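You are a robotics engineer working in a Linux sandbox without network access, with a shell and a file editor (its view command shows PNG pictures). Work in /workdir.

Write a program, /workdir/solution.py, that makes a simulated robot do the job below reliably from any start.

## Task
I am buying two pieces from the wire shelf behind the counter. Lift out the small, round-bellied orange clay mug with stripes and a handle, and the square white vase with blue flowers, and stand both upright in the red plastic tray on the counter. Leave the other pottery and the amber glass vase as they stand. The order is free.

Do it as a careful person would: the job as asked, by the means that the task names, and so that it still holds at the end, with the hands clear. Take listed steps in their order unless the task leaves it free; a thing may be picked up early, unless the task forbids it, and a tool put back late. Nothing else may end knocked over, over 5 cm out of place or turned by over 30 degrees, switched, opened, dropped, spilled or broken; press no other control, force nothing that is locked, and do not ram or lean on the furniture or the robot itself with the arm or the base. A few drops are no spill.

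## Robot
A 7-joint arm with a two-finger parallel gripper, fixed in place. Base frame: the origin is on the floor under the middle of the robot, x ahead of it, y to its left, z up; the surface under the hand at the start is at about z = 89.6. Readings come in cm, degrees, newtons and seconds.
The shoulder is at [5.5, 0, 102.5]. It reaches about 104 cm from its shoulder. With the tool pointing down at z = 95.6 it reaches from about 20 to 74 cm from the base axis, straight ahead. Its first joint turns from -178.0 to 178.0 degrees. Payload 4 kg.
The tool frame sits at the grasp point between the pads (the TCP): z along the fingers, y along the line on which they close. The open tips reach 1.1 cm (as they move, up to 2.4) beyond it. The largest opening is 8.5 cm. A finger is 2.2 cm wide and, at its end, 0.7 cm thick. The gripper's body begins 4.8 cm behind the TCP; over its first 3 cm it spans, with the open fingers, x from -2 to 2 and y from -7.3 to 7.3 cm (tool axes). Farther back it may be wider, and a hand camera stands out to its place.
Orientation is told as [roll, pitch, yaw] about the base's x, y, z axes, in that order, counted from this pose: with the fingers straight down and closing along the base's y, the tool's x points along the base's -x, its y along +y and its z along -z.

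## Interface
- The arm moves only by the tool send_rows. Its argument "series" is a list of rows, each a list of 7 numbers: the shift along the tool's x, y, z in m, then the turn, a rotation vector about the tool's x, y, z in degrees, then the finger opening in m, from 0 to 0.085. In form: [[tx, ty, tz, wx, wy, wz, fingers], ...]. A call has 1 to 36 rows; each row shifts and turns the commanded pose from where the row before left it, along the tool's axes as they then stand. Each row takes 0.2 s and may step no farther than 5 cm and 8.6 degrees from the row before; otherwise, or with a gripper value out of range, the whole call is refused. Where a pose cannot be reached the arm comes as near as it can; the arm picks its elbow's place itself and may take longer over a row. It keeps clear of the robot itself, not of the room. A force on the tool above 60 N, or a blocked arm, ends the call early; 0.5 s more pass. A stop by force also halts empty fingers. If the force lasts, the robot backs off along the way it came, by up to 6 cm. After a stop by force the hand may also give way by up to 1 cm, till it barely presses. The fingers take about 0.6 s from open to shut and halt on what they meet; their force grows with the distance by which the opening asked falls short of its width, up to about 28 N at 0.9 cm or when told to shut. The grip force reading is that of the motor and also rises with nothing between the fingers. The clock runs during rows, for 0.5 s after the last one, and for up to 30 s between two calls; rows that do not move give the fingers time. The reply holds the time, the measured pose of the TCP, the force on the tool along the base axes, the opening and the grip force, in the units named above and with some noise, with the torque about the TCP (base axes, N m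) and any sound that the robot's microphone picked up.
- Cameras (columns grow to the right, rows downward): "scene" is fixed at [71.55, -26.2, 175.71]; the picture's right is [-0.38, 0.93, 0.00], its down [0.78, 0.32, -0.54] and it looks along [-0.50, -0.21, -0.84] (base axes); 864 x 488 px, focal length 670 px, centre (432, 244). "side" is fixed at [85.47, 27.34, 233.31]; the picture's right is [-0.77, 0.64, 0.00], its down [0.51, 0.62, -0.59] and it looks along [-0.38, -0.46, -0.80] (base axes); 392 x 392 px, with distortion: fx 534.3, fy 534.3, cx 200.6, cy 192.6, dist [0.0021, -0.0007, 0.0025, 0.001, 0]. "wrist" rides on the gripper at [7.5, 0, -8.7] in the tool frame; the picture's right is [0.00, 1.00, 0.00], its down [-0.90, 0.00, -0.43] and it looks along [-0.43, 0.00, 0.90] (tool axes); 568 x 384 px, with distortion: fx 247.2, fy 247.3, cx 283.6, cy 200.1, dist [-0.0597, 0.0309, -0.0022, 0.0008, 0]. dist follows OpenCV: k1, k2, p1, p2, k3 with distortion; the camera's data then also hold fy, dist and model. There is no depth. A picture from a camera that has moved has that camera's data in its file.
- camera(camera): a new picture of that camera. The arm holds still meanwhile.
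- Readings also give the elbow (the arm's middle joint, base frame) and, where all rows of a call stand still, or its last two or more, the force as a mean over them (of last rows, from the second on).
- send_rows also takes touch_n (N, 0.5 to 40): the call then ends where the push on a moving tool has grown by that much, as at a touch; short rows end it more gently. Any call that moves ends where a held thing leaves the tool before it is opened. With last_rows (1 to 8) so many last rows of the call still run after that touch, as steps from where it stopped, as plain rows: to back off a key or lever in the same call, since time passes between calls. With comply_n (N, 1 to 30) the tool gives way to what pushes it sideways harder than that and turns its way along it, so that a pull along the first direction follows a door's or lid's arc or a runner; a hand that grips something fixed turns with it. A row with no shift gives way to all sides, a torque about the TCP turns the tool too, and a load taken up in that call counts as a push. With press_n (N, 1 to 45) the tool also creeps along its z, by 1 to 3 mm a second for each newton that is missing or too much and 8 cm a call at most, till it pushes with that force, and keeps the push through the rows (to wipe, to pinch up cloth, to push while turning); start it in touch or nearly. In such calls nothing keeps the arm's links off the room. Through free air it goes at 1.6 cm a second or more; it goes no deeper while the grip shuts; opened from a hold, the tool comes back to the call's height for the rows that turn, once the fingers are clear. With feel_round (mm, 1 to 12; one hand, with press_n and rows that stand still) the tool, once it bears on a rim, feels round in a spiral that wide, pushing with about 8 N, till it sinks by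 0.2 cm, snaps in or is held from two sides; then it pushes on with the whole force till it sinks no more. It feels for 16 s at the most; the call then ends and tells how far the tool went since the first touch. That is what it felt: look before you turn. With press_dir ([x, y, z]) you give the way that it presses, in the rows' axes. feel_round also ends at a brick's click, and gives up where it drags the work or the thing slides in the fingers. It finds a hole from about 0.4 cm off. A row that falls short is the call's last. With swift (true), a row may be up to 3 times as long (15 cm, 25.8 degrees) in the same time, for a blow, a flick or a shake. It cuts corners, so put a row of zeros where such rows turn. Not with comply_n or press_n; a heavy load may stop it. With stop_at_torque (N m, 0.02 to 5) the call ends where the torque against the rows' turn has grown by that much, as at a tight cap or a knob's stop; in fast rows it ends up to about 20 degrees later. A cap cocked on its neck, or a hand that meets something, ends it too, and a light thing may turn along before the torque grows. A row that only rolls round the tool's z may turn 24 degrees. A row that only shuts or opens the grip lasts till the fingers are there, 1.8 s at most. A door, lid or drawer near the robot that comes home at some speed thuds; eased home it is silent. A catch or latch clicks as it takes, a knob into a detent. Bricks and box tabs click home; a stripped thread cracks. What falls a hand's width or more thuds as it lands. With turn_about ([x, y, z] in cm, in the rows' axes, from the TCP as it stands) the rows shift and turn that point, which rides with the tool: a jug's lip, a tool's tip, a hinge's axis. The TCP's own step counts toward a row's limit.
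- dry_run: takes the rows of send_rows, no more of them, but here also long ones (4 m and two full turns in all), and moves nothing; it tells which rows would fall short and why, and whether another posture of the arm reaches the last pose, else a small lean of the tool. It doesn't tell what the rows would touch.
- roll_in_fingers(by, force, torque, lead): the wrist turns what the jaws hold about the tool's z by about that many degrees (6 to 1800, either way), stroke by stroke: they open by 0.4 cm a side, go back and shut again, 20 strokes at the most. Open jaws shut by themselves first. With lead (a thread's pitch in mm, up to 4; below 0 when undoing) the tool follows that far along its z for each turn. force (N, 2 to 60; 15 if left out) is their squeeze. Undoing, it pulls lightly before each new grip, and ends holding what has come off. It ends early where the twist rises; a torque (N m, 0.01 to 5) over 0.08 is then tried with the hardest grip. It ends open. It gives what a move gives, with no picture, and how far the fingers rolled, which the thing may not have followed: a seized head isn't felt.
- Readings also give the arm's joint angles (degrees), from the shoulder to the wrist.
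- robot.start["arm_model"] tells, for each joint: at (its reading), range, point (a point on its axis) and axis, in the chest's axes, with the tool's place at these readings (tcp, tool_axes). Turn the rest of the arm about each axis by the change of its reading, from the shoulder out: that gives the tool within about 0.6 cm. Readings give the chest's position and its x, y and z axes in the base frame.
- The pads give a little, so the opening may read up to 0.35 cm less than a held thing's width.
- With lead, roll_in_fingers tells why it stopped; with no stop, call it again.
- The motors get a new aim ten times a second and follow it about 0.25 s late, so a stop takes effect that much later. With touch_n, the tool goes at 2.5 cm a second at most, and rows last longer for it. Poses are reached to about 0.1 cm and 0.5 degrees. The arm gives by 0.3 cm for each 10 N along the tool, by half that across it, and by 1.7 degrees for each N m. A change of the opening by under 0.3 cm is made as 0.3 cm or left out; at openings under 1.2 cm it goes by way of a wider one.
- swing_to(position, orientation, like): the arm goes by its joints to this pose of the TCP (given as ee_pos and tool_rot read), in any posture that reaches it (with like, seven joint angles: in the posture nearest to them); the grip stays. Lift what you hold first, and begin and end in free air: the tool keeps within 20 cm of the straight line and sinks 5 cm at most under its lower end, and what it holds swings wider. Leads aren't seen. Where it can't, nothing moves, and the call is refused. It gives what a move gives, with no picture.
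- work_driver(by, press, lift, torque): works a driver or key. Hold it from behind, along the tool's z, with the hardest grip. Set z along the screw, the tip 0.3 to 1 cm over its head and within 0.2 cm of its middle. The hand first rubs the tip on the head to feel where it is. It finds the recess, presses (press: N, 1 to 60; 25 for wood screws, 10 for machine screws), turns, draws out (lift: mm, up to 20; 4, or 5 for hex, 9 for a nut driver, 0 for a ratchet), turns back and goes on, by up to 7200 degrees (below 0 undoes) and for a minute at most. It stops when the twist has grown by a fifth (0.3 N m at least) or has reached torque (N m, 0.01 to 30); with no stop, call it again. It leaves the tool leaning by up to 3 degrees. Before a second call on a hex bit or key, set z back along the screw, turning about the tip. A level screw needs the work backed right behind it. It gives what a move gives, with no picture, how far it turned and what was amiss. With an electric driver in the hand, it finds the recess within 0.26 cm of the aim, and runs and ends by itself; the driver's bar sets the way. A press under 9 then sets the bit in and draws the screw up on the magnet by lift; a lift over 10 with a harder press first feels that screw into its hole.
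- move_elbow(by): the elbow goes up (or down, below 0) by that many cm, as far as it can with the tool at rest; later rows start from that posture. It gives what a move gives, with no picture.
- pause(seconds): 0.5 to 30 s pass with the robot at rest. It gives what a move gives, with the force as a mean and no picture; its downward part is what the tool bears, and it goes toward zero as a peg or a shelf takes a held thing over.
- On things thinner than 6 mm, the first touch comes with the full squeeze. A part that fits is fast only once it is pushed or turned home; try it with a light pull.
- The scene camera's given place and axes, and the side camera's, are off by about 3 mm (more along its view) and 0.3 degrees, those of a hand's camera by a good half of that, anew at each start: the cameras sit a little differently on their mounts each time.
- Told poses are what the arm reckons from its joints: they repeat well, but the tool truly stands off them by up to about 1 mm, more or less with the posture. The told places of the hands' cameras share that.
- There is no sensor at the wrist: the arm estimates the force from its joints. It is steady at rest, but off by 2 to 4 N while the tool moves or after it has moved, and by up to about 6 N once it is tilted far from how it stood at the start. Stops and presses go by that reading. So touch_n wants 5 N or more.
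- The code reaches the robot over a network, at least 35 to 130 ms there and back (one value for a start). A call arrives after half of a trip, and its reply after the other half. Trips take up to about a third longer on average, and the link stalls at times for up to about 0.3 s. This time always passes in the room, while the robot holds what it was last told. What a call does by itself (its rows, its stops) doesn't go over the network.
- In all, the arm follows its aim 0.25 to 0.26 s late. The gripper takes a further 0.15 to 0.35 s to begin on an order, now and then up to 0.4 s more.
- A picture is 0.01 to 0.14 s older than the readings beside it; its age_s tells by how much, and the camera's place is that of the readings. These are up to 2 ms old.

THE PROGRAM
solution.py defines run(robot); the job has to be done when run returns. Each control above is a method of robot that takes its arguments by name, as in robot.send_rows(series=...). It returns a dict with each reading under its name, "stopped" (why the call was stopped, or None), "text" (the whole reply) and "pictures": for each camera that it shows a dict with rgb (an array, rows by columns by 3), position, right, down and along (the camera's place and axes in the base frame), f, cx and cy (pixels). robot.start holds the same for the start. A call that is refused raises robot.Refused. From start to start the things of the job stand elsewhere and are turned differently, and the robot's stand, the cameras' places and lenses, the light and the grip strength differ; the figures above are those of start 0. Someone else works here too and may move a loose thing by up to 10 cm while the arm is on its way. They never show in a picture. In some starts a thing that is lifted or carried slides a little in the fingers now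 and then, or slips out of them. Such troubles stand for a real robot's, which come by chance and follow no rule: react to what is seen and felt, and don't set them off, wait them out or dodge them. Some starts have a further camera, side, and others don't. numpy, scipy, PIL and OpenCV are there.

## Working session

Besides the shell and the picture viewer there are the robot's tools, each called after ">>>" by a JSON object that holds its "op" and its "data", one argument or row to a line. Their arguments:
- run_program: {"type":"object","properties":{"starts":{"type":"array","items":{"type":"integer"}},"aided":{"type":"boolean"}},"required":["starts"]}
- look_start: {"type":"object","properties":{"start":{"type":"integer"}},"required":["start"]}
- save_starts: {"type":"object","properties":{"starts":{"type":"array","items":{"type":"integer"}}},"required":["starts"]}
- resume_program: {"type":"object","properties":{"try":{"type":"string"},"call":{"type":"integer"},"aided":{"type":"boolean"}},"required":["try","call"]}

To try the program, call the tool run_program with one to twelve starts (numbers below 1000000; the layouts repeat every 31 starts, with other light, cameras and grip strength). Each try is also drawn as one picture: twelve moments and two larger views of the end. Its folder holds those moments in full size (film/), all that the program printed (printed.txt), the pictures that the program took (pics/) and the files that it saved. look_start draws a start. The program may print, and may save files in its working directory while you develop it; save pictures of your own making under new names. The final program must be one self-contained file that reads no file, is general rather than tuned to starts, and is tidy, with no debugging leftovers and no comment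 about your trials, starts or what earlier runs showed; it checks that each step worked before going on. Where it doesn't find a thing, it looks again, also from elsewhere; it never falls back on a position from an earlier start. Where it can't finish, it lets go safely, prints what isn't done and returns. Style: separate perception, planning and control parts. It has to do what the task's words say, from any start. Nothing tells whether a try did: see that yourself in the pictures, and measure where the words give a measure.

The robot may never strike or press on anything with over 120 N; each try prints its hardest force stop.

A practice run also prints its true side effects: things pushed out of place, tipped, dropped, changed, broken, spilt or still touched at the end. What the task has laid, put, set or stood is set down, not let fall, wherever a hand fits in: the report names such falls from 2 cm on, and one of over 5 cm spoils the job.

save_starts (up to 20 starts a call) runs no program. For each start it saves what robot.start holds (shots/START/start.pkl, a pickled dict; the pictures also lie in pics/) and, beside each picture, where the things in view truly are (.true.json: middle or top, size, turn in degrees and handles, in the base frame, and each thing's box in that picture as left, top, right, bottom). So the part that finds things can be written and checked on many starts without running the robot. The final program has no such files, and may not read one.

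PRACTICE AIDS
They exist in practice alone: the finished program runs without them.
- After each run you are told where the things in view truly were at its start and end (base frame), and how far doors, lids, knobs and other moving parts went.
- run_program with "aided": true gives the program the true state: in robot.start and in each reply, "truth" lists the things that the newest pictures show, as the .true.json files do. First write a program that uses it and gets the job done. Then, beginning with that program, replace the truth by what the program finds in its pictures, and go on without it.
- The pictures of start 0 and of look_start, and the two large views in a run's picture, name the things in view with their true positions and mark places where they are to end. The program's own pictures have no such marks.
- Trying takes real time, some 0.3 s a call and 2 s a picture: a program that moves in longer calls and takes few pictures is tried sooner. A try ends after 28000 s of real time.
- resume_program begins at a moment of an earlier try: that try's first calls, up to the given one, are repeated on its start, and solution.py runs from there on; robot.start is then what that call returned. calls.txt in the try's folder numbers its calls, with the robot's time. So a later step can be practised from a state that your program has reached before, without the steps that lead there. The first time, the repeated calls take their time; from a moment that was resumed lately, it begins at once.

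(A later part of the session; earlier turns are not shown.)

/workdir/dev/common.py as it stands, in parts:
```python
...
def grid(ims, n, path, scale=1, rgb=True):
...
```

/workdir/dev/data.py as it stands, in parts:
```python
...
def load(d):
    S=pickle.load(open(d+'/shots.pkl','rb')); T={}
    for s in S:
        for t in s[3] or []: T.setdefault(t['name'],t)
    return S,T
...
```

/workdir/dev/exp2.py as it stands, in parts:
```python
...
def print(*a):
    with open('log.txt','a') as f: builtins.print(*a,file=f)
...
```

```bash
cd /workdir/dev; cat parts/20_map.py parts/40_arm.py parts/45_space.py parts/60_hand.py
```

```text
# ======================================================================================
# Perception: what stands in the way
# ======================================================================================

GROUND = lattice(np.arange(-70, 61), np.arange(-45, 61), [0])[:, :, 0]


def stereo_layer(view):
    """Colour with its fine detail stressed, and the mask as a fourth channel."""
    tone = np.sqrt(0.4 * view.rgb / view.rgb[view.clear > 0].mean())
    return np.dstack([3 * tone - 2 * cv2.GaussianBlur(tone, (0, 0), 4), view.clear])


def surface_points(view, partners):
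    """The points that a view shows, by sweeping a level plane through it and its partners."""
    rows, columns = view.clear.shape
    rays = np.linalg.inv(view.lens @ view.axes)
    own, layers = stereo_layer(view), [stereo_layer(other) for other in partners]
    nearness = np.linspace(0.3, 2.8, 90) / view.position[2]
    costs = []
    for near in nearness:
        misfits = []
        for other, layer in zip(partners, layers):
            shear = np.eye(3) + near * np.outer(other.position - view.position, UP)
            warped = cv2.warpPerspective(layer, other.lens @ other.axes @ shear @ rays,
                                         (columns, rows), flags=cv2.WARP_INVERSE_MAP | cv2.INTER_LINEAR)
            misfit = np.minimum(cv2.transform(cv2.absdiff(own, warped), np.ones((1, 4))), 0.5)
            misfits.append(cv2.blur(misfit, (5, 5))[::2, ::2])
        costs.append(np.sort(misfits, axis=0)[:(len(partners) + 1) // 2].mean(0))
    costs = smooth_costs(np.stack(costs, -1))
    best = np.clip(costs.argmin(-1), 1, len(nearness) - 2)
    before, least, after = (np.take_along_axis(costs, best[..., None] + k, -1)[..., 0]
                            for k in (-1, 0, 1))
    level = best + np.clip((before - after) / (2 * (before + after - 2 * least) + 1e-6), -1, 1)
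    drop = 1 / np.interp(level, np.arange(len(nearness)), nearness)
    return np.float32(drop * view.clear[::2, ::2])


def smooth_costs(costs, slope=0.03, jump=0.5):
    """Semi-global matching: neighbouring pixels prefer neighbouring depths."""
    total = np.zeros_like(costs)
    for axis in (0, 1):
        for way in (1, -1):
            carried = np.zeros_like(costs.swapaxes(0, axis)[0])
            for cost, out in zip(costs.swapaxes(0, axis)[::way], total.swapaxes(0, axis)[::way]):
                carried -= carried.min(-1, keepdims=True)
                beside = cv2.erode(carried, np.ones((1, 3), np.uint8)) + slope
                carried = cost + np.minimum(np.minimum(carried, beside), jump)
                out += carried
    return total


def height_map(sweeps, ground):
    """The height of what stands on each ground point, by the vote of all views of the sweeps."""
    levels = np.arange(1.0, 27)
    voxels = ground.reshape(-1, 1, 3) + levels[:, None] * UP
    solid, free = np.zeros((2, *voxels.shape[:2]))
    for sweep in sweeps:
        for view in sweep:
            partners = sorted(sweep, key=lambda other: norm(other.position - view.position))[1:5]
            seen = cv2.remap(surface_points(view, partners), view.project(voxels) / 2, None,
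                             cv2.INTER_NEAREST)
            behind = norm(voxels - view.position) * (1 - seen / (view.position[2] - levels))
            solid += (seen > 0) & (behind > -0.3) & (behind < 3)
            free += (seen > 0) & (behind <= -0.3)
    filled = ((solid >= 3) & (solid > free)).reshape(*ground.shape[:2], -1)
    lumps, _ = ndimage.label(filled)
    filled &= (np.bincount(lumps.ravel()) > 30)[lumps]
    return (filled * (levels + 0.5)).max(-1)


# ======================================================================================
# Planning: the arm
# ======================================================================================

def tool_axes(poses):
    """The tool's x, y and z axes, as columns."""
    (ch, sh), (ct, st) = (np.moveaxis(unit(poses[..., k]), -1, 0) for k in (3, 4))
    columns = ([ch * ct, sh * ct, st], [sh, -ch, 0 * ch], [ch * st, sh * st, -ct])
    return np.stack([np.stack(column, -1) for column in columns], -1)


def backed(poses, distance):
    return np.concatenate([poses[..., :3] - distance * tool_axes(poses)[..., 2], poses[..., 3:]], -1)


def raised(poses, height):
    return poses + np.multiply.outer(height, [0, 0, 1, 0, 0])


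class Arm:
    """The arm's kinematics in the counter frame. All plans keep the elbow on top."""

    def __init__(self, start, frame):
        model = start["arm_model"]
        axes, origin = start["chest axes"] @ frame.axes, frame.inward(start["chest position"])
        self.yaw = frame.yaw
        self.rest, self.limits = np.array(model["at"]), np.array(model["range"]).T
        self.pivots, self.hinges = model["point"] @ axes + origin, model["axis"] @ axes
        self.tcp = model["tcp"] @ axes + origin
        self.tool = Rotation.from_matrix((model["tool_axes"] @ axes).T).as_matrix()
        self.shoulder = np.r_[self.pivots[0, :2], self.pivots[1, 2]]
        self.upper, self.fore, self.hand = norm(np.diff([*self.pivots[1::2], self.tcp], axis=0))

    def forward(self, joints):
        """The tool's place and axes, and the joints' pivots and hinge lines."""
        turns = Rotation.from_rotvec(self.hinges * (joints - self.rest)[:, None], degrees=True)
        turn, shift, pivots, hinges = np.eye(3), np.zeros(3), [], []
        for own, pivot, hinge in zip(turns.as_matrix(), self.pivots, self.hinges):
            pivots.append(turn @ pivot + shift)
            hinges.append(turn @ hinge)
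            turn, shift = turn @ own, shift + turn @ (pivot - own @ pivot)
        return turn @ self.tcp + shift, turn @ self.tool, np.array(pivots), np.array(hinges)

    def posture(self, pose):
        """The joint angles that reach a pose with the elbow on top."""
        way = bearing(backed(pose, self.hand)[:2] - self.shoulder[:2])
        roll = wrap(way - pose[3]) * np.sign(self.hinges[6] @ self.tool[:, 2])
        joints = np.array([wrap(way + self.yaw), 10, 0, 85, 0, 70, roll])
        for _ in range(80):
            place, axes, pivots, hinges = self.forward(joints)
            error = np.r_[pose[:3] - place,
                          30 * Rotation.from_matrix(tool_axes(pose) @ axes.T).as_rotvec()]
            if norm(error) < 0.05:
                break
            jacobian = np.c_[np.cross(hinges, place - pivots), 30 * hinges].T
            jacobian[:, 2] = 0
            step = np.degrees(jacobian.T @ np.linalg.solve(jacobian @ jacobian.T + np.eye(6), error))
            joints = np.clip(joints + step * min(1, 20 / np.abs(step).max()), *self.limits)
        return joints

    def links(self, poses):
        """Elbow and wrist at these poses, and how far the arm is from its limits, in about cm."""
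        fingers = tool_axes(poses)[..., 2]
        wrist = poses[..., :3] - self.hand * fingers
        reach = wrist - self.shoulder
        span, radius = norm(reach), np.maximum(norm(reach[..., :2]), 1e-6)
        cosine = (self.upper ** 2 + span ** 2 - self.fore ** 2) / (2 * self.upper * span)
        rise = (np.arctan2(reach[..., 2], radius) + np.arccos(np.clip(cosine, -1, 1)))[..., None]
        elbow = self.shoulder + self.upper * np.concatenate(
            [np.cos(rise) * reach[..., :2] / radius[..., None], np.sin(rise)], -1)
        bend = np.degrees(np.arccos(np.clip(((wrist - elbow) * fingers).sum(-1) / self.fore, -1, 1)))
        roll = np.abs(wrap(poses[..., 3] - bearing(reach)))
        slack = np.minimum.reduce([1.5 * (self.upper + self.fore - 0.8 - span), (span - 27) / 2,
                                   (113 - bend) / 3, (bend - 5) / 3, (radius - 10) / 2,
                                   (150 - roll) / 5])
        return elbow, wrist, slack


# ======================================================================================
# Planning: free space and routes
# ======================================================================================

HEADROOM = 54.0
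SHELF_SETBACK = 3.5
LINK_RADIUS = 5.2
MAST = [((-4.7, 17.2, 75), (-4.7, 17.2, 150), 2.8), ((-3, 11, 151), (0, 23, 150), 4.5)]
EFFORT = np.array([1, 1, 1, 0.2, 0.3])


def box_distance(sideways, upwards):
    outside = np.hypot(np.maximum(sideways, 0), np.maximum(upwards, 0))
    return outside + np.minimum(np.maximum(sideways, upwards), 0)


class Space:
    """Distances to the things around, to the deck above and to the robot's own camera mast."""

    LEVELS = np.arange(62, dtype=np.float32)

    def __init__(self, frame, field=None):
        self.frame = frame
        self.field = np.full((*GROUND.shape[:2], len(self.LEVELS)), 30.0) if field is None else field

    def with_heights(self, heights):
        filled = self.LEVELS < heights[..., None]
        if not filled.any():
            return self
        distance = np.where(filled, 0.5 - ndimage.distance_transform_edt(filled),
                            ndimage.distance_transform_edt(~filled) - 0.5)
        return Space(self.frame, np.minimum(self.field, distance))

    def with_columns(self, columns):
        field = self.field
        for x, y, radius, top in columns:
            sideways = norm(GROUND[..., None, :2] - [x, y]) - radius
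            field = np.minimum(field, box_distance(sideways, self.LEVELS - top))
        return Space(self.frame, field)

    def distance(self, points):
        cells = np.moveaxis(points - GROUND[0, 0], -1, 0)
        least = np.minimum(ndimage.map_coordinates(self.field, cells, order=1, mode="nearest"),
                           box_distance(SHELF_SETBACK - points[..., 1], HEADROOM - points[..., 2]))
        for foot, tip, radius in MAST:
            offset, rod = points - self.frame.inward(foot), np.subtract(tip, foot) @ self.frame.axes
            along = np.clip(offset @ rod / (rod @ rod), 0, 1)[..., None]
            least = np.minimum(least, norm(offset - along * rod) - radius)
        return least


def hand_spheres(opening):
    """Spheres (x, y, z, radius) in the tool frame that cover gripper, camera and wrist."""
    half, tip = opening / 2, 1.1 + 1.3 * np.sqrt(max(0, 1 - (opening / 8.5) ** 2))
    spheres = [(0, 0, -6.8, 2.2), (0, 0, -9.5, 4), (0, 0, -13, 4.2), (0, 0, -17, 4.3),
               (0, 0, -21, 4.3), (0, 0, -26, 5), (0, 0, -31, 5.5), (-3.6, 0, -10.8, 2.6),
               (8, 0, -10, 2.2)]
    for side in (-1, 1):
        spheres += [(0, side * (half + 0.1), tip - 0.9, 1.1), (0, side * (half + 0.3), tip - 2.8, 1.3),
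                    (0, side * (half + 0.9), tip - 5.2, 2.1), (0, side * (3.3 + 0.45 * half), -6.3, 2.3),
                    (0, side * 5, -8.3, 2.2), (6, side * 2.6, -15, 2.8)]
    return np.array(spheres)


def clearances(arm, space, poses, opening, load=None):
    """For each pose, the room that is left for the joints, the arm, the hand and its load."""
    def centres(spheres):
        return poses[..., None, :3] + spheres[:, :3] @ np.swapaxes(tool_axes(poses), -1, -2)

    elbow, wrist, slack = arm.links(poses)
    links = np.linspace(elbow, wrist, 5, endpoint=False, axis=-2)
    links = np.concatenate([links, np.linspace(elbow, arm.shoulder, 6, axis=-2)[..., 1:4, :]], -2)
    hand = hand_spheres(opening)
    points = centres(hand)
    gaps = [slack, space.distance(links).min(-1) - LINK_RADIUS,
            (np.minimum(space.distance(points), points[..., 2] + 1) - hand[:, 3]).min(-1)]
    if load is not None:
        gaps.append((space.distance(centres(load)) - load[:, 3]).min(-1))
    return np.stack(gaps, -1)


def risk(gaps):
    return np.exp(np.clip(2.5 - gaps, -20, 10) / 0.9).sum(-1)


def densify(nodes):
    path = [nodes[0]]
    for a, b in zip(nodes[:-1], nodes[1:]):
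        path += list(np.linspace(a, b, int(norm((b - a) * EFFORT)) + 2)[1:])


def route(start, goal, room, spread):
    """A short path over two via points that keeps as much room as it can, and its least room."""
    fractions = (np.arange(14)[:, None] + 0.5) / 14

    def merit(vias):
        nodes = np.insert(vias, [0, 2], [start, goal], axis=1)
        legs = np.diff(nodes, axis=1)
        danger = risk(room(nodes[:, :-1, None] + legs[:, :, None] * fractions)).mean(-1)
        return -(norm(legs * EFFORT) * (1 + 2 * danger)).sum(-1)

    vias, _ = maximise(merit, [np.linspace(start, goal, 4)[1:3]], spread, rounds=12, brood=300)
    path = densify([start, *vias, goal])
    return path, room(path).min()


def viewpoints(arm, space, xs, y, z, tilt):
    """Tool poses along the counter, each turned aside as far as the arm needs for room."""
    for x in xs:
        poses = np.array([(x, y, z, 90 - 0.4 * x - np.sign(x) * turn, tilt) for turn in range(0, 36, 5)])
        roomy = clearances(arm, space, poses, 8.5).min(-1) > 1.5
        if roomy.any():
            yield poses[roomy][0]


# ======================================================================================
# Control: the robot's controls
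# ======================================================================================

class Hand:
    """Moves the tool and takes pictures, all in the counter frame."""

    def __init__(self, robot, frame):
        self.robot, self.state, self.opening = robot, robot.start, 8.5
        self.white = {"wrist": 255.0, "scene": 255.0}
        self.use_frame(frame)

    def use_frame(self, frame):
        self.frame, self.arm = frame, Arm(self.robot.start, frame)

    @property
    def axes(self):
        turn = Rotation.from_euler("xyz", self.state["tool_rot"], degrees=True)
        return self.frame.axes.T @ turn.as_matrix() @ TOOL_DOWN

    @property
    def pose(self):
        axes = self.axes
        heading, tilt = 90 + bearing(axes[:, 1]), np.degrees(np.arctan2(axes[2, 0], -axes[2, 2]))
        return np.r_[self.frame.inward(self.state["ee_pos"]), heading, tilt]

    def picture(self, camera="wrist"):
        return self.robot.camera(camera=camera)["pictures"][camera]

    def view(self, picture, camera="wrist"):
        opening = self.state["gripper_width"] if camera == "wrist" else None
        return View(picture, self.frame, self.white[camera], opening)

    def look(self, camera="wrist"):
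        return self.view(self.picture(camera), camera)

    def _rows(self, path, step, turn):
        nodes = np.array([self.pose, *path])
        nodes[0, 3] = nodes[1, 3] + wrap(nodes[0, 3] - nodes[1, 3])
        legs = np.diff(nodes, axis=0)
        times = np.r_[0, np.cumsum(np.maximum(norm(legs[:, :3]) / step, norm(legs[:, 3:]) / turn) + 1e-9)]
        ticks = np.linspace(0, times[-1], int(np.ceil(times[-1])) + 1)[1:]
        place, axes, rows = nodes[0, :3], self.axes, []
        for pose in np.column_stack([np.interp(ticks, times, column) for column in nodes.T]):
            twist = Rotation.from_matrix(axes.T @ tool_axes(pose)).as_rotvec(degrees=True)
            rows.append(np.r_[(pose[:3] - place) @ axes / 100, twist, self.opening / 100].tolist())
            place, axes = pose[:3], tool_axes(pose)
        return rows

    def move(self, path, step=3.0, turn=7.0, **options):
        """Follows the path at so many cm and degrees a row; tells whether nothing stopped it."""
        rows = self._rows(path, step, turn)
        for first in range(0, len(rows), 36):
            self.state = self.robot.send_rows(series=rows[first:first + 36], **options)
            if self.state["stopped"]:
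                return False
        return True

    def swing(self, pose):
        """Goes to a pose by the joints, which also puts the elbow back on top."""
        turn = Rotation.from_matrix(self.frame.axes @ tool_axes(pose) @ TOOL_DOWN)
        self.state = self.robot.swing_to(position=self.frame.outward(pose[:3]).tolist(),
                                         orientation=turn.as_euler("xyz", degrees=True).tolist(),
                                         like=self.arm.posture(pose).tolist())
```

```bash
cd /workdir/dev; cat exp2.py
```

```text
import numpy as np, cv2, pickle, time
from dataclasses import dataclass, replace
from scipy import ndimage
from scipy.spatial.transform import Rotation as Rot
import builtins
def print(*a):
    with open('log.txt','a') as f: builtins.print(*a,file=f)
TOOL_DOWN = np.diag([-1.0, 1.0, -1.0])
def wrap(a): return (a + 180) % 360 - 180
def unit(deg):
    a = np.radians(deg); return np.stack([np.cos(a), np.sin(a)], -1)
def bearing(v): return np.degrees(np.arctan2(v[..., 1], v[..., 0]))
def tool_axes(pose):
    h, t = np.radians(pose[..., 3]), np.radians(pose[..., 4])
    ch, sh, ct, st = np.cos(h), np.sin(h), np.cos(t), np.sin(t)
    return np.stack([np.stack([ch*ct, sh*ct, st], -1), np.stack([sh, -ch, 0*h], -1), np.stack([ch*st, sh*st, -ct], -1)], -1)
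def backed(pose, d):
    return pose - np.concatenate([tool_axes(pose)[..., 2] * d, 0 * pose[..., :2]], -1)
def raised(pose, d): return pose + np.array([0, 0, d, 0, 0])
class Frame:
    def __init__(s, yaw=0.0, origin=(0, 0, 0)):
        s.yaw = yaw; s.origin = np.array(origin, float); s.axes = Rot.from_euler('z', yaw, degrees=True).as_matrix()
    def inward(s, p): return (np.asarray(p) - s.origin) @ s.axes
    def outward(s, p): return s.axes @ p + s.origin
class Arm:
    def __init__(s, start, frame):
        m = start['arm_model']; A = np.array(start['chest axes']) @ frame.axes; o = frame.inward(start['chest position'])
        s.at = np.array(m['at']); s.range = np.array(m['range']); s.yaw = frame.yaw
        s.point = np.array(m['point']) @ A + o
        s.axis = np.array(m['axis']) @ A; s.axis /= np.linalg.norm(s.axis, axis=1)[:, None]
        s.tcp = m['tcp'] @ A + o; s.R = Rot.from_matrix((np.array(m['tool_axes']) @ A).T).as_matrix()
        s.shoulder = np.r_[s.point[0, :2], s.point[1, 2]]
        s.upper, s.fore, s.hand = (np.linalg.norm(v) for v in (s.point[3]-s.point[1], s.point[5]-s.point[3], s.tcp-s.point[5]))
    def fk(s, q):
        Rs = Rot.from_rotvec(s.axis * np.radians(q - s.at)[:, None]).as_matrix()
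        R = np.eye(3); t = np.zeros(3); P = []; Ax = []
        for Rj, p, a in zip(Rs, s.point, s.axis):
            P.append(R @ p + t); Ax.append(R @ a)
            t = t + R @ (p - Rj @ p); R = R @ Rj
        return R @ s.tcp + t, R @ s.R, np.array(P), np.array(Ax)
    def ik(s, pose, q, n=80, lock3=False):
        q = np.array(q, float); p, R = pose[:3], tool_axes(pose)
        for _ in range(n):
            p0, R0, P, Ax = s.fk(q)
            e = np.r_[p - p0, 30 * Rot.from_matrix(R @ R0.T).as_rotvec()]
            if np.linalg.norm(e) < 0.05: return q
            J = np.vstack([np.cross(Ax, p0 - P).T, 30 * Ax.T])
            if lock3: J[:,2]=0
            d = np.degrees(J.T @ np.linalg.solve(J @ J.T + 1.0 * np.eye(6), e))
            q = np.clip(q + d * min(1, 20 / np.abs(d).max()), s.range[:, 0], s.range[:, 1])
    def upright(s, pose):
        b = bearing(backed(pose, s.hand)[:2] - s.shoulder[:2])
        return s.ik(pose, [wrap(b + s.yaw), 10, 0, 85, -np.clip(wrap(pose[3] - b) * pose[4] / 20, -80, 80) * (pose[4] > 60), 70, -wrap(pose[3] - b) * np.sign(s.axis[6] @ s.R[:, 2])], lock3=True)
    def links(s, poses):
        z = tool_axes(poses)[..., 2]; wrist = poses[..., :3] - s.hand * z
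        d = wrist - s.shoulder; D = np.linalg.norm(d, axis=-1); r = np.maximum(np.hypot(d[..., 0], d[..., 1]), 1e-6)
        e = np.arctan2(d[..., 2], r) + np.arccos(np.clip((s.upper**2 + D**2 - s.fore**2) / (2 * s.upper * D), -1, 1))
        elbow = s.shoulder + s.upper * np.stack([np.cos(e) * d[..., 0] / r, np.cos(e) * d[..., 1] / r, np.sin(e)], -1)
        bend = np.degrees(np.arccos(np.clip(((wrist - elbow) * z).sum(-1) / s.fore, -1, 1)))
        roll = np.abs(wrap(poses[..., 3] - bearing(d)))
        slack = np.minimum.reduce([1.5 * (s.upper + s.fore - 0.8 - D), 0.5 * (D - 27), (113 - bend) / 3, 0.5 * (r - 8), (150 - roll) / 5])
        return elbow, wrist, slack
def hand_spheres(opening):
    f = opening / 2; tip = 1.1 + 1.3 * np.sqrt(max(0, 1 - (opening / 8.5) ** 2))
    S = [(0, 0, -9.5, 4.0), (0, 0, -13, 4.2), (0, 0, -17, 4.3), (0, 0, -21, 4.3), (0, 0, -26, 5.0), (0, 0, -31, 5.5), (-3.6, 0, -10.8, 2.6), (8, 0, -10, 2.2), (0, 0, -6.8, 2.2)]
    for g in (-1, 1):
        S += [(0, g * (f + 0.1), tip - 0.9, 1.1), (0, g * (f + 0.3), tip - 2.8, 1.3), (0, g * (f + 0.9), tip - 5.2, 2.1), (0, g * (3.3 + 0.45 * f), -6.3, 2.3), (0, g * 5.0, -8.3, 2.2), (6, g * 2.6, -15, 2.8)]
    return np.array(S)
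class Space:
    LOW = np.array([-70., -50, 0]); SHAPE = (141, 116, 62)
    def __init__(s, cyl):
        X, Y = np.meshgrid(*(s.LOW[i] + np.arange(s.SHAPE[i]) for i in (0, 1)), indexing='ij')
        Z = np.arange(s.SHAPE[2]); s.field = np.full(s.SHAPE, 30, np.float32); s.flat = np.full(s.SHAPE[:2], 30, np.float32)
        for x, y, r, h, solid in cyl:
            d = np.hypot(X - x, Y - y) - r
            if solid: s.flat = np.minimum(s.flat, d)
            s.field = np.minimum(s.field, np.hypot(np.maximum(d, 0)[..., None], np.maximum(Z - h, 0)) + np.minimum(np.maximum(d[..., None], Z - h), 0))
    def gap(s, P):
        d = ndimage.map_coordinates(s.field, np.moveaxis(P - s.LOW, -1, 0), order=1, mode='nearest')
        a, b = 3.0 - P[..., 1], 54.3 - P[..., 2]
        deck = np.hypot(np.maximum(a, 0), np.maximum(b, 0)) + np.minimum(np.maximum(a, b), 0)
        return np.minimum(np.minimum(d, deck), P[..., 2] + 1)
    def ground_gap(s, P):
        return ndimage.map_coordinates(s.flat, np.moveaxis(P - s.LOW[:2], -1, 0), order=1, mode='nearest')
def room_for(arm, space, poses, opening, discs=()):
    S = hand_spheres(opening); R = tool_axes(poses)
    P = poses[..., None, :3] + S[:, :3] @ np.swapaxes(R, -1, -2)
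    gaps = [(space.gap(P) - S[:, 3]).min(-1)]
    elbow, wrist, slack = arm.links(poses)
    k = np.linspace(0, .8, 5)[:, None]
    gaps += [slack, space.gap(elbow[..., None, :] * (1 - k) + wrist[..., None, :] * k).min(-1) - 5.5]
    for dist, ang, r in discs:
        gaps.append(space.ground_gap(poses[..., :2] + dist * unit(poses[..., 3] + ang)) - r)
    return np.stack(gaps, -1)
def risk(gaps): return np.exp(np.clip(2.5 - gaps, -20, 10) / 0.9).sum(-1)
WEIGHT = np.array([1, 1, 1, 0.2, 0.3])
def route(start, goal, room, spread, vias=2):
    rng = np.random.default_rng(0); k = ((np.arange(14) + .5) / 14)[:, None]
    def cost(V):
        N = np.concatenate([np.broadcast_to(start, (len(V), 1, 5)), V, np.broadcast_to(goal, (len(V), 1, 5))], 1)
        step = np.diff(N, axis=1); L = np.linalg.norm(step * WEIGHT, axis=-1)
        return (L * (1 + 2 * risk(room(N[:, :-1, None] + step[:, :, None] * k)).mean(-1))).sum(-1)
    V = np.linspace(start, goal, vias + 2)[None, 1:-1]; C = cost(V)
    for scale in np.geomspace(1, 0.04, 12):
        new = V[rng.integers(len(V), size=300)] + rng.normal(size=(300, vias, 5)) * spread * scale * (rng.random((300, vias, 5)) < .7)
        V, C = np.concatenate([V, new]), np.concatenate([C, cost(new)])
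        keep = np.argsort(C)[:12]; V, C = V[keep], C[keep]
    path = densify([start, *V[0], goal])
    return path, room(path).min(0)
def densify(nodes, step=1.0):
    out = [nodes[0]]
    for a, b in zip(nodes[:-1], nodes[1:]):
        out += list(np.linspace(a, b, int(np.ceil(np.linalg.norm((b - a) * WEIGHT) / step)) + 1)[1:])
    return np.array(out)
def grasps(arm, space, kind, xy, top, yaw):
    b = bearing(xy - arm.shoulder[:2])
    H, T = np.meshgrid(b + np.arange(-135, 136, 5.), np.arange(-40, 66, 5.) if kind == 'mug' else [90.]); H, T = H.ravel(), T.ravel()
    G = np.column_stack([np.tile([*xy, top - 0.2], (len(H), 1)), H, T]); R = tool_axes(G)
    depth = 0.6 if kind == 'mug' else -0.2
    G[:, :3] += R[..., 2] * (depth - 0.5 * np.abs(np.sin(np.radians(T))))[:, None] - R[..., 0] * (0.5 * np.sin(np.radians(T)))[:, None]
    op = 8.5 if kind == 'mug' else 6.0
    if kind == 'vase': G[:, :3] = np.r_[xy, top * (1 - 1.55 / 16.8)] - 0.6 * R[..., 2]
    gaps = np.stack([room_for(arm, space, p, op) for p in (G, backed(G, 3), backed(G, 6), raised(G, 2.5))]).min(0)
    cost = risk(gaps) + (T / 45) ** 2 + (wrap(H - b) / 120) ** 2
    if kind == 'mug':
        off = np.abs(wrap(2 * (H - yaw))) / 2
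        cost += np.exp((off - 42) / 4)
    i = np.argsort(cost)
    return G[i], gaps[i], op
def placings(arm, space, grasp, xy, spots, op, discs):
    out = []
    for spot in spots:
        b = bearing(spot - arm.shoulder[:2]); H = b + np.arange(-135, 136, 5.)
        off = grasp[:2] - xy
        out.append(np.column_stack([spot + np.linalg.norm(off) * unit(bearing(off) + H - grasp[3]), 0 * H + grasp[2] + 0.45, H, 0 * H + grasp[4]]))
    G = np.concatenate(out)
    gaps = np.stack([room_for(arm, space, p, op) for p in (G, backed(G, 5), raised(G, 5))]).min(0)
    cost = risk(gaps) + ((G[:, 3] - grasp[3]) / 120) ** 2 + risk(room_for(arm, space, G, op, discs)[:, 3:])
    i = np.argmin(cost); return G[i], gaps[i]
class Ctl:
    def __init__(s, robot, frame):
        s.r = robot; s.last = robot.start; s.grip = 8.5; s.frame = frame; s.arm = Arm(robot.start, frame); s.shots = []
    p = property(lambda s: s.frame.inward(s.last['ee_pos']))
    R = property(lambda s: s.frame.axes.T @ Rot.from_euler('xyz', s.last['tool_rot'], degrees=True).as_matrix() @ TOOL_DOWN)
    q = property(lambda s: np.array(s.last['joint angles']))
    @property
    def pose(s):
        R = s.R; h = bearing(np.array([-R[1, 1], R[0, 1]]))
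        return np.r_[s.p, 90 + wrap(h - 90), np.degrees(np.arctan2(R[2, 0], -R[2, 2]))]
    def rows(s, poses, step, turn):
        N = np.array([s.pose, *poses]); N[0, 3] = N[1, 3] + wrap(N[0, 3] - N[1, 3]); d = np.diff(N, axis=0)
        t = np.r_[0, np.cumsum(np.maximum(np.linalg.norm(d[:, :3], axis=1) / step, np.hypot(d[:, 3], d[:, 4]) / turn) + 1e-9)]
        at = np.linspace(0, t[-1], int(np.ceil(t[-1])) + 1)[1:]
        p, R = s.p, s.R; out = []
        for pose in np.column_stack([np.interp(at, t, c) for c in N.T]):
            R1 = tool_axes(pose)
            out.append([float(v) for v in (*(R.T @ (pose[:3] - p) / 100), *Rot.from_matrix(R.T @ R1).as_rotvec(degrees=True), s.grip / 100)]); p, R = pose[:3], R1
        return out
    def thing(s, name):
        s.known = {**getattr(s,'known',{}), **{t['name']:t for t in s.last['truth']}}; t = s.known[name]
        return s.frame.inward(t.get('centre', t.get('top'))), t['yaw'] - s.frame.yaw, t
    def log(s, tag):
        l = s.last; f = lambda n: (s.thing(n)[0].round(1).tolist(), s.thing(n)[1], s.thing(n)[2].get('tilt'))
        print(tag, 't', l['time'], s.pose.round(1).tolist(), 'F', l['ft_force'], 'w', l['gripper_width'], l['grasp_force'], 'q', np.round(l['joint angles']).astype(int).tolist(), l['stopped'], '|', f(MUG), f(VASE), f('red tray'), [x for x in l['text'].split('\n') if 'sound' in x or 'hear' in x])
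    def move(s, poses, step=3.0, turn=7.0, chunk=36, **kw):
        rows = s.rows(poses, step, turn)
        for i in range(0, len(rows), chunk):
            s.last = s.r.send_rows(series=rows[i:i + chunk], **kw)
            s.log('move err %.2f' % np.linalg.norm(s.p - poses[-1][:3]))
            if s.last['stopped']: return False
        return True
    def fingers(s, w):
        s.grip = w; s.last = s.r.send_rows(series=[[0]*6+[w/100]]*3); s.log('grip')
    def swing(s, pose):
        q = s.arm.upright(pose)
        s.last = s.r.swing_to(position=s.frame.outward(pose[:3]).tolist(), orientation=Rot.from_matrix(s.frame.axes @ tool_axes(pose) @ TOOL_DOWN).as_euler('xyz', degrees=True).tolist(), like=q.tolist()); s.log('swing')
    def shot(s, tag, cam='wrist'):
        rep = s.r.camera(camera=cam); s.shots.append((cam, rep['pictures'][cam], {k: v for k, v in s.last.items() if k != 'pictures'}, rep.get('truth'), tag)); return rep
MUG, VASE = 'striped clay mug', 'square flowered vase'
REF={'sugar bowl':(0,0),'sugar bowl lid':(0,0),'amber glass vase':(-30.4,-27.9),'stacked side plate':(42.7,-9.0),'stacked dinner plate':(20.15,-5.7)}
OBST = [(0,0,4.9,11.4),(-30.4,-27.9,5.5,18.5),(-28,6.5,9.8,19),(-28,6.5,2,22),(-20.6,13.9,2,15),(-35.4,-.9,2,15),(-6,27.2,10,25),(15.1,23.2,5.4,12),(29.2,24,6,14),(39.3,7.2,5.3,16.5),(42.7,-8.8,9,3.5),(-48.7,-3.7,6.5,11.5),(-38.7,-19.5,1.5,70),(-42.4,-19.5,1.5,70),(53.8,-19.5,1.5,70)]
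def true_frame(things):
    T = {t['name']: t for t in things}
    for k, p in REF.items():
        if k in T:
            f = Frame(T[k]['yaw']); f.origin = np.r_[T[k]['centre'][:2], T[MUG]['foot_top_z'][0]] - f.axes @ [*p, 0]
            u = f.inward([6, 0, 0])[0]; f.origin = f.outward([u, -23, 0])
            return f, [(x - u, y + 23, r, h, 1) for x, y, r, h in OBST]
HOME = np.array([0, -11, 30, 90, 20.]); LEVEL = np.array([0, 6, 27, 110, 80.])
def plan(c, obst, name):
    kind = 'mug' if name == MUG else 'vase'
    def axis(n):
        p, yaw, t = c.thing(n)
        return p[:2] - (0.85 * unit(yaw) if n == MUG else 0), yaw, t['foot_top_z'][1] - c.frame.origin[2]
    xy, yaw, top = axis(name); oxy, oyaw, otop = axis(VASE if kind == 'mug' else MUG)
    tp, tyaw, tt = c.thing('red tray'); L, Wd = tt['size'][0] / 2 + 1.1, tt['size'][1] / 2 + 1.1; a, b = unit(tyaw), unit(tyaw + 90)
    cyl = obst + [(*oxy, 4.8, otop, 1)] + ([(*(oxy + 5 * unit(oyaw)), 1.2, 8, 1)] if kind == 'vase' else [])
    space = Space(cyl)
    G, gaps, op = grasps(c.arm, space, kind, xy, top, yaw); g = G[0]
    off = xy - g[:2]; discs = [(np.linalg.norm(off), bearing(off) - g[3], 4.4 if kind == 'mug' else 4.7)]
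    if kind == 'mug': off = off + 5.1 * unit(yaw); discs.append((np.linalg.norm(off), bearing(off) - g[3], 1.0))
    spots = sorted([tp[:2] + s * (L - 8.3) * a for s in (-1, 1)], key=lambda p: np.linalg.norm(p - c.arm.shoulder[:2]))
    pl, pg = placings(c.arm, space, g, xy, spots[:1] if kind == 'mug' else spots, op, discs)
    def lift(P):
        d = P[..., :2] - tp[:2]; d = np.hypot(np.maximum(np.abs(d @ a) - L, 0), np.maximum(np.abs(d @ b) - Wd, 0))
        P = P.copy(); P[..., 2] = g[2] + np.interp(d, [7, 13], [5.2, 5.2]); return P
    path, cg = route(g, pl, lambda P: room_for(c.arm, space, lift(P), op - 1.5, discs), np.array([12, 12, 0, 20, 0])); path = lift(path)
    space2 = Space(cyl + [(*xy, 3.5 if kind == 'mug' else 2, top, 1), (*xy, 4.8, top - 4, 1)])
    app, ag = route(HOME if kind == 'mug' else LEVEL, backed(g, 6), lambda P: room_for(c.arm, space2, P, op), np.array([10, 10, 6, 20, 15]))
    print(name, 'grasp', g.round(1), gaps[0].round(1), 'place', pl.round(1), pg.round(1), 'carry', cg.round(1), 'approach', ag.round(1))
    return g, op, app, path, pl, xy
SURVEY = [(-14, -2, 27, 100, 55), (-8, -2, 27, 95, 55), (-3.5, -2, 27, 92, 55), (4, -2, 27, 88, 55), (14, -2, 27, 85, 55), (2, 6, 27, 90, 55), (0, -4, 23, 90, 52)]
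def run(robot):
    frame, obst = true_frame(robot.start['truth']); c = Ctl(robot, frame)
    try:
        c.log('start'); p = c.pose; p[1] = min(p[1], -12); p[2] = 30
        c.move([raised(c.pose, max(0, 24 - c.pose[2])), p]); c.shot('up')
        c.swing(HOME); c.shot('home'); c.shot('home', 'scene')
        c.move([np.array([-14, -11, 28, 105, 20.])]); c.shot('left')
        for p in SURVEY:
            c.move([np.array(p, float)]); c.shot('survey')
        for name in (MUG, VASE):
            for attempt in range(5):
                c.swing(HOME); c.shot('home')
                if c.thing(name)[2]['tilt'] > 20: break
                g, op, app, path, pl, xy = plan(c, obst, name); before = c.thing(name)[0]
                name == VASE and c.swing(LEVEL); c.grip = op; c.move(app, chunk=6); c.shot('pre ' + name); c.move([backed(g,4)]); c.shot('pre2 ' + name)
                if np.linalg.norm(c.thing(name)[0] - before) > .3:
                    print('MOVED'); c.move(app[::-1]); continue
                c.move([g], step=1, touch_n=8); c.shot('at ' + name); c.fingers(6.6 if name == MUG else 2.2); c.shot('shut ' + name); c.shot('shut', 'scene')
                ok = c.move(path[:1], step=.6); c.shot('lift ' + name)
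                done = 0
                for i in range(0, len(path), 12):
                    if not ok: break
                    ok = c.move(path[i:i + 12], step=1.5, turn=5); c.shot('carry ' + name); done = i
                if ok:
                    c.shot('over', 'scene')
                    ok = c.move([raised(pl, 1.2)], step=.5, touch_n=6) and c.move([raised(pl, -.6)], step=.12, touch_n=5); c.shot('down ' + name)
                    c.fingers(op); c.move([backed(c.pose, 6)], step=1); c.shot('off ' + name); p = c.pose; p[2] = 27; c.move([p])
                    if np.linalg.norm(c.thing(name)[0][:2] - c.thing('red tray')[0][:2]) < 10: break
                else:
                    print('LOST', c.last['text']); c.shot('lost', 'scene'); c.fingers(op); c.shot('lost')
                    c.move([backed(c.pose, 6)]); c.shot('lost'); c.move(route(c.pose, HOME if name == MUG else LEVEL, lambda P: room_for(c.arm, Space(obst), P, op), np.array([10, 10, 6, 20, 15]))[0])
        c.swing(HOME); c.shot('end')
    finally:
        pickle.dump(c.shots, open('shots.pkl', 'wb'))
```

```bash
cd /workdir/dev; cat harness.py exp3.py data.py common.py t_counter.py t_st.py
```

```text
# ---- dev harness
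import pickle as _pk, traceback as _tb, sys as _sys
class _Rec:
    def __init__(s, r): s._r=r; s.start=r.start; s.Refused=r.Refused; s.shots=[]; s.last=r.start; s.n=0; s.tag=None
    def __getattr__(s, name):
        def call(**kw):
            fr=_sys._getframe(1); st=[]; hand=None
            while fr and fr.f_code.co_name not in('run',):
                st.append(fr.f_code.co_name); o=fr.f_locals.get('self'); hand=o if isinstance(o,Hand) else hand; fr=fr.f_back
            tag='/'.join(st[::-1][-4:]); s.n+=1
            try: rep=getattr(s._r,name)(**kw)
            except s.Refused as e: log(s.n,tag,'REFUSED',e); raise
            if name=='camera':
                c=kw['camera']; s.shots.append((c,rep['pictures'][c],{k:v for k,v in s.last.items() if k not in('pictures','truth')},rep.get('truth'),s.tag or tag)); log(s.n,'pic',len(s.shots)-1,c)
            elif name=='dry_run': log(s.n,tag,rep['text'][:200])
            else:
                s.last=rep; old=hand.state; hand.state=rep; p=hand.pose; hand.state=old
                tr=' '.join('%s%s y%d t%d'%(t['name'][-4:],hand.frame.inward(t['centre']).round(1).tolist(),wrap(t['yaw']-hand.frame.yaw),t['tilt']) for t in rep.get('truth') or [] if t['name'] in('striped clay mug','square flowered vase'))
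                log(s.n,tag,'t',rep['time'],p.round(1).tolist(),'F',rep['ft_force'],'w',rep['gripper_width'],rep['grasp_force'],'q',np.round(rep['joint angles']).astype(int).tolist(),(rep['stopped'] or '')[:70],tr,*[x[:80] for x in rep['text'].split('\n') if any(k in x for k in('sound','hear','out of reach'))])
            return rep
        return call
def log(*a):
    with open('log.txt','a') as f: f.write(' '.join(map(str,a)).replace(', ',',')+'\n')
_run=run
def run(robot):
    r=_Rec(robot)
    try: _run(r)
    except Exception: log(_tb.format_exc()); raise
    finally: _pk.dump(r.shots,open('shots.pkl','wb'))
def run(robot):
    hand = Hand(robot, Frame(0, [5.5, 0, 89.6]))
    hand.use_frame(find_counter([hand.view(robot.start['pictures'][c], c) for c in ('scene', 'wrist')], hand.frame)[0])
    p = hand.pose; p[1] = min(p[1], -12); p[2] = 28
    hand.move([raised(hand.pose, max(0, 24 - hand.pose[2])), p])
    def sweep(tag, *a):
        robot.tag = tag
        for p in viewpoints(hand.arm, Space(hand.frame), *a):
            try: hand.swing(p); hand.picture()
            except robot.Refused: pass
    sweep('down', (18, 9, 0, -9, -18), -10, 29, 22)
    sweep('front', (-40, -35, -28, -23, -16, -11, -4, 1, 8, 13, 20), -5, 27, 50)
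    hand.picture('scene')
    T = {t['name']: t for s in robot.shots for t in s[3]}
    left = hand.frame.inward(T['amber glass vase']['centre'])[0] + 8
    sweep('deep', [x for x in (20, 16, 10, 6, 0, -4, -10, -14, -20, -24, -30, -34) if x > left], 11, 28, 52)
import sys,pickle,glob; sys.path.insert(0,'/workdir/dev')
from common import *
MUGN, VASEN = 'striped clay mug', 'square flowered vase'
def runs(pat='00[4-6]'): return [d for d in sorted(glob.glob(f'/workdir/runs/{pat}_*')) if glob.glob(d+'/shots.pkl')]
def load(d):
    S=pickle.load(open(d+'/shots.pkl','rb')); T={}
    for s in S:
        for t in s[3] or []: T.setdefault(t['name'],t)
    return S,T
def true_frame(T):
    """yaw, origin of the counter frame"""
    yaw,R,o=room(T); u=(R@(np.array([5.5,0])-o))[0]
    return yaw,np.r_[o+R.T@np.array([u,-23]),T[VASEN]['foot_top_z'][0]],u
def setup(d, tags=None, cal=True):
    """views in the estimated counter frame, truth in that frame"""
    import sol
    S,T=load(d); yaw,o,u=true_frame(T); f=sol.Frame(yaw+.7,o+[.4,.4,.8])
    W=[s for s in S if s[0]=='wrist']
    rot=lambda s: sol.Rotation.from_euler('xyz',s[2]['tool_rot'],degrees=True).as_matrix()@sol.TOOL_DOWN
    first=W[:5]; s=first[-1]; R=rot(s)
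    p=dict(s[1],rgb=np.max([s[1]['rgb'] for s in first],0),position=(s[1]['position']-s[2]['ee_pos'])@R,**{k:s[1][k]@R for k in('right','down','along')})
    off=sol.mount_offset(sol.View(p,sol.Frame()),8.5)
    if cal:
        for s in W: s[1]['position']=s[1]['position']+rot(s)@off
    mk=lambda L,f,w=255.:[sol.View(s[1],f,w,s[2]['gripper_width']) for s in L]
    white=255*sol.counter_colour(mk(first,f)); f=sol.refine_counter(mk(first if '/01' in d else W[1:9],f,white),f); f.off=off
    if tags: W=[s for s in W if s[4].split()[0] in tags]
    V=mk(W,f,white)
    for v,s in zip(V,W): v.tag=s[4]; v.truth={t['name']:t for t in s[3]}; v.state=s[2]
    return V,T,f,sol.Frame(yaw,o),u
import pickle, json, glob, numpy as np, cv2
def truth(i):
    T={}
    for f in glob.glob(f'/workdir/shots/{i}/pics/*.true.json'):
        for t in json.load(open(f))['things']:
            T.setdefault(t['name'],t)
    return T
def start(i): return pickle.load(open(f'/workdir/shots/{i}/start.pkl','rb'))
REF={'sugar bowl':(0,0),'sugar bowl lid':(0,0),'amber glass vase':(-30.4,-27.9),'stacked side plate':(42.7,-9.2),'stacked dinner plate':(20.15,-5.7)}
def room(T):
    for k,p in REF.items():
        if k in T:
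            a=np.radians(T[k]['yaw']); R=np.array([[np.cos(a),np.sin(a)],[-np.sin(a),np.cos(a)]])
            return T[k]['yaw'],R,np.array(T[k]['centre'][:2])-R.T@np.array(p)
def grid(ims, n, path, scale=1, rgb=True):
    out=[]
    for i,im in enumerate(ims):
        if im.ndim==2: im=np.dstack([im]*3)
        im=np.ascontiguousarray(im[...,::-1] if rgb else im).astype(np.uint8)
        if scale!=1: im=cv2.resize(im,None,fx=scale,fy=scale,interpolation=cv2.INTER_CUBIC if scale>1 else cv2.INTER_AREA)
        if out and im.shape!=out[0].shape: im=cv2.resize(im,out[0].shape[1::-1])
        cv2.putText(im,str(i),(5,20),0,.6,(0,255,0),2); out.append(im)
    while len(out)%n: out.append(np.zeros_like(out[0]))
    cv2.imwrite(path,np.vstack([np.hstack(out[k:k+n]) for k in range(0,len(out),n)]))
def proj(p, X):
    X=np.asarray(X,float); d=X-p['position']; z=d@p['along']; zz=np.maximum(z,1e-3); x=d@p['right']/zz; y=d@p['down']/zz
    k1,k2,p1,p2,k3=p.get('dist',np.zeros(5)); r=np.minimum(x*x+y*y,9); g=1+k1*r+k2*r*r+k3*r**3
    return np.stack([p['f']*(x*g+2*p1*x*y+p2*(r+2*x*x))+p['cx'], p.get('fy',p['f'])*(y*g+p1*(r+2*y*y)+2*p2*x*y)+p['cy']],-1)
def samp(p,X,img=None):
    uv=proj(p,X).astype(np.float32); return cv2.remap(p['rgb'] if img is None else img,uv[...,0],uv[...,1],cv2.INTER_CUBIC)
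from data import *
from sol import *
import os,time
L={}
for i in sorted(map(int,os.listdir('/workdir/shots'))):
    s=start(i); T={**truth(i%31),**truth(i%31+31),**truth(i)}
    f0=Frame(0,[5.5,0,89.6]); t=time.time()
    V=[View(s['pictures']['scene'],f0),View(s['pictures']['wrist'],f0,opening=8.5)]
    try: yaw,o,u=true_frame(T)
    except: print(i,'no truth'); continue
    out=[]
    for vs in (V,):
        f,st=find_counter(vs,f0); out.append('%6.1f %5.1f %.2f'%(wrap(f.yaw-yaw),Frame(yaw,o).inward(f.origin)[1],st))
    print(i,' | '.join(out),'%.1f'%(time.time()-t))
from data import *
from sol import *
from exp2 import OBST
import time
ims=[]
G=GROUND
def draw(H,T,f,tf,u,k=6):
    im=cv2.applyColorMap((ramp(H.T[::-1],0,26)*255).astype(np.uint8),cv2.COLORMAP_TURBO)[...,::-1]; im=cv2.resize(im,None,fx=k,fy=k,interpolation=cv2.INTER_NEAREST)
    C=[(f.inward(tf.outward([x-u,y+23,0])),r) for x,y,r,h in OBST]+[(f.inward(T[n]['centre']),4.4) for n in (MUGN,VASEN)]
    for p,r in C: cv2.circle(im,(int((p[0]-G[0,0,0]+.5)*k),int((G[0,-1,1]+.5-p[1])*k)),int(r*k),(255,255,255),1)
    return im
if __name__=='__main__':
  for d in runs('01[01]'):
    V,T,f,tf,u=setup(d)
    print(d,round(wrap(f.yaw-tf.yaw),2),tf.inward(f.origin).round(2))
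    if d[-7:] not in ('_start0','_start7','start14','_start2'): continue
    V=[v for i,v in enumerate(V) if i and norm(v.position-V[i-1].position)>2]
    t=time.time(); H=height_map([[v for v in V if v.tag==tag] for tag in ('front','deep')],G); print(time.time()-t,[sum(v.tag==tag for v in V) for tag in ('front','deep')])
    np.save(d+'/H.npy',H); ims.append(draw(H,T,f,tf,u))
  grid(ims,2,'v/a.png')
```

```bash
cd /workdir/dev; cat look.py held.py ev.sh; python -c "
from data import *
S,T=load('/workdir/runs/011_start14')
print([(i,s[0],s[4]) for i,s in enumerate(S)])
grid([S[i][1]['rgb'] for i in (0,2,4,5,8,11,14,16,18,20,22,24) if i<len(S)],3,'v/a.png')
" && echo ok
```

```text
import sys,pickle; sys.path.insert(0,'/workdir/dev')
from common import *
S=pickle.load(open(f'/workdir/runs/{sys.argv[1]}/shots.pkl','rb'))
idx=eval(sys.argv[2]); print([(i,S[i][0],S[i][-1] if isinstance(S[i][-1],str) else '') for i in idx])
grid([S[i][1]['rgb'] for i in idx],int(sys.argv[3]),'/workdir/dev/v/a.png',float(sys.argv[4]) if len(sys.argv)>4 else 1)
import re,sys,glob
for f in sorted(glob.glob(f'/workdir/runs/{sys.argv[1]}*/log.txt')):
    out=[];held=None
    for l in open(f):
        m=re.search(r' t ([\d.]+) (\[.*?\]) F (\[.*?\]) w ([-\d.]+) ([-\d.]+) q \[.*?\] (.*) \| (\(.*?\)) (\(.*?\)) \(',l)
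        if not m: continue
        t,p,F,w,g,st,mug,vase=m.groups(); p=eval(p);w=float(w);g=float(g)
        if l.startswith('grip'):
            if held: o=eval(mug if held=='M' else vase); out.append(f'-> d({o[0][0]-p[0]:.1f},{o[0][1]-p[1]:.1f}) tilt {o[2]}\n')
            held=None
            if g>10: held='M' if w>7.2 else 'V'; o=eval(mug if held=='M' else vase); dz=p[2]-o[0][2]; t0=float(t); z0=o[0][2]; out.append(f'  {held} tilt{p[4]:.0f} w{w} f{g:.0f}:'); last=0
        elif held:
            o=eval(mug if held=='M' else vase); s=p[2]-o[0][2]-dz
            if abs(s-last)>.25 or 'left' in st: out.append(f'[t{float(t)-t0:.1f} lift{p[2]-dz-z0:.1f} slid{s:.1f} w{w} f{g:.0f} tl{o[2]}{" LOST" if "left" in st else ""}]'); last=s
    s=' '.join(out); s='\n'.join(x for x in s.split('\n') if '[' in x or len(sys.argv)>2)
    if s: print(f.split('/')[-2]); print(s)
for f in runs/$1*/log.txt; do grep -h -B2 -E "$2" $f | grep -v -E '^(--|LOST)' | sed -E 's/q \[[^]]*\]//; s/move err [0-9.]+//; s/, /,/g; s/: the held thing left.*one//; s/F \[[^]]*\]//' | cut -c1-230 | sed "s|^|${f:14:3} |"; done
[(0, 'wrist', 'down'), (1, 'wrist', 'down'), (2, 'wrist', 'down'), (3, 'wrist', 'down'), (4, 'wrist', 'down'), (5, 'wrist', 'front'), (6, 'wrist', 'front'), (7, 'wrist', 'front'), (8, 'wrist', 'front'), (9, 'wrist', 'front'), (10, 'wrist', 'front'), (11, 'wrist', 'front'), (12, 'wrist', 'front'), (13, 'wrist', 'front'), (14, 'wrist', 'front'), (15, 'wrist', 'front'), (16, 'scene', 'front'), (17, 'wrist', 'deep'), (18, 'wrist', 'deep'), (19, 'wrist', 'deep'), (20, 'wrist', 'deep'), (21, 'wrist', 'deep'), (22, 'wrist', 'deep'), (23, 'wrist', 'deep'), (24, 'wrist', 'deep')]
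ok
```

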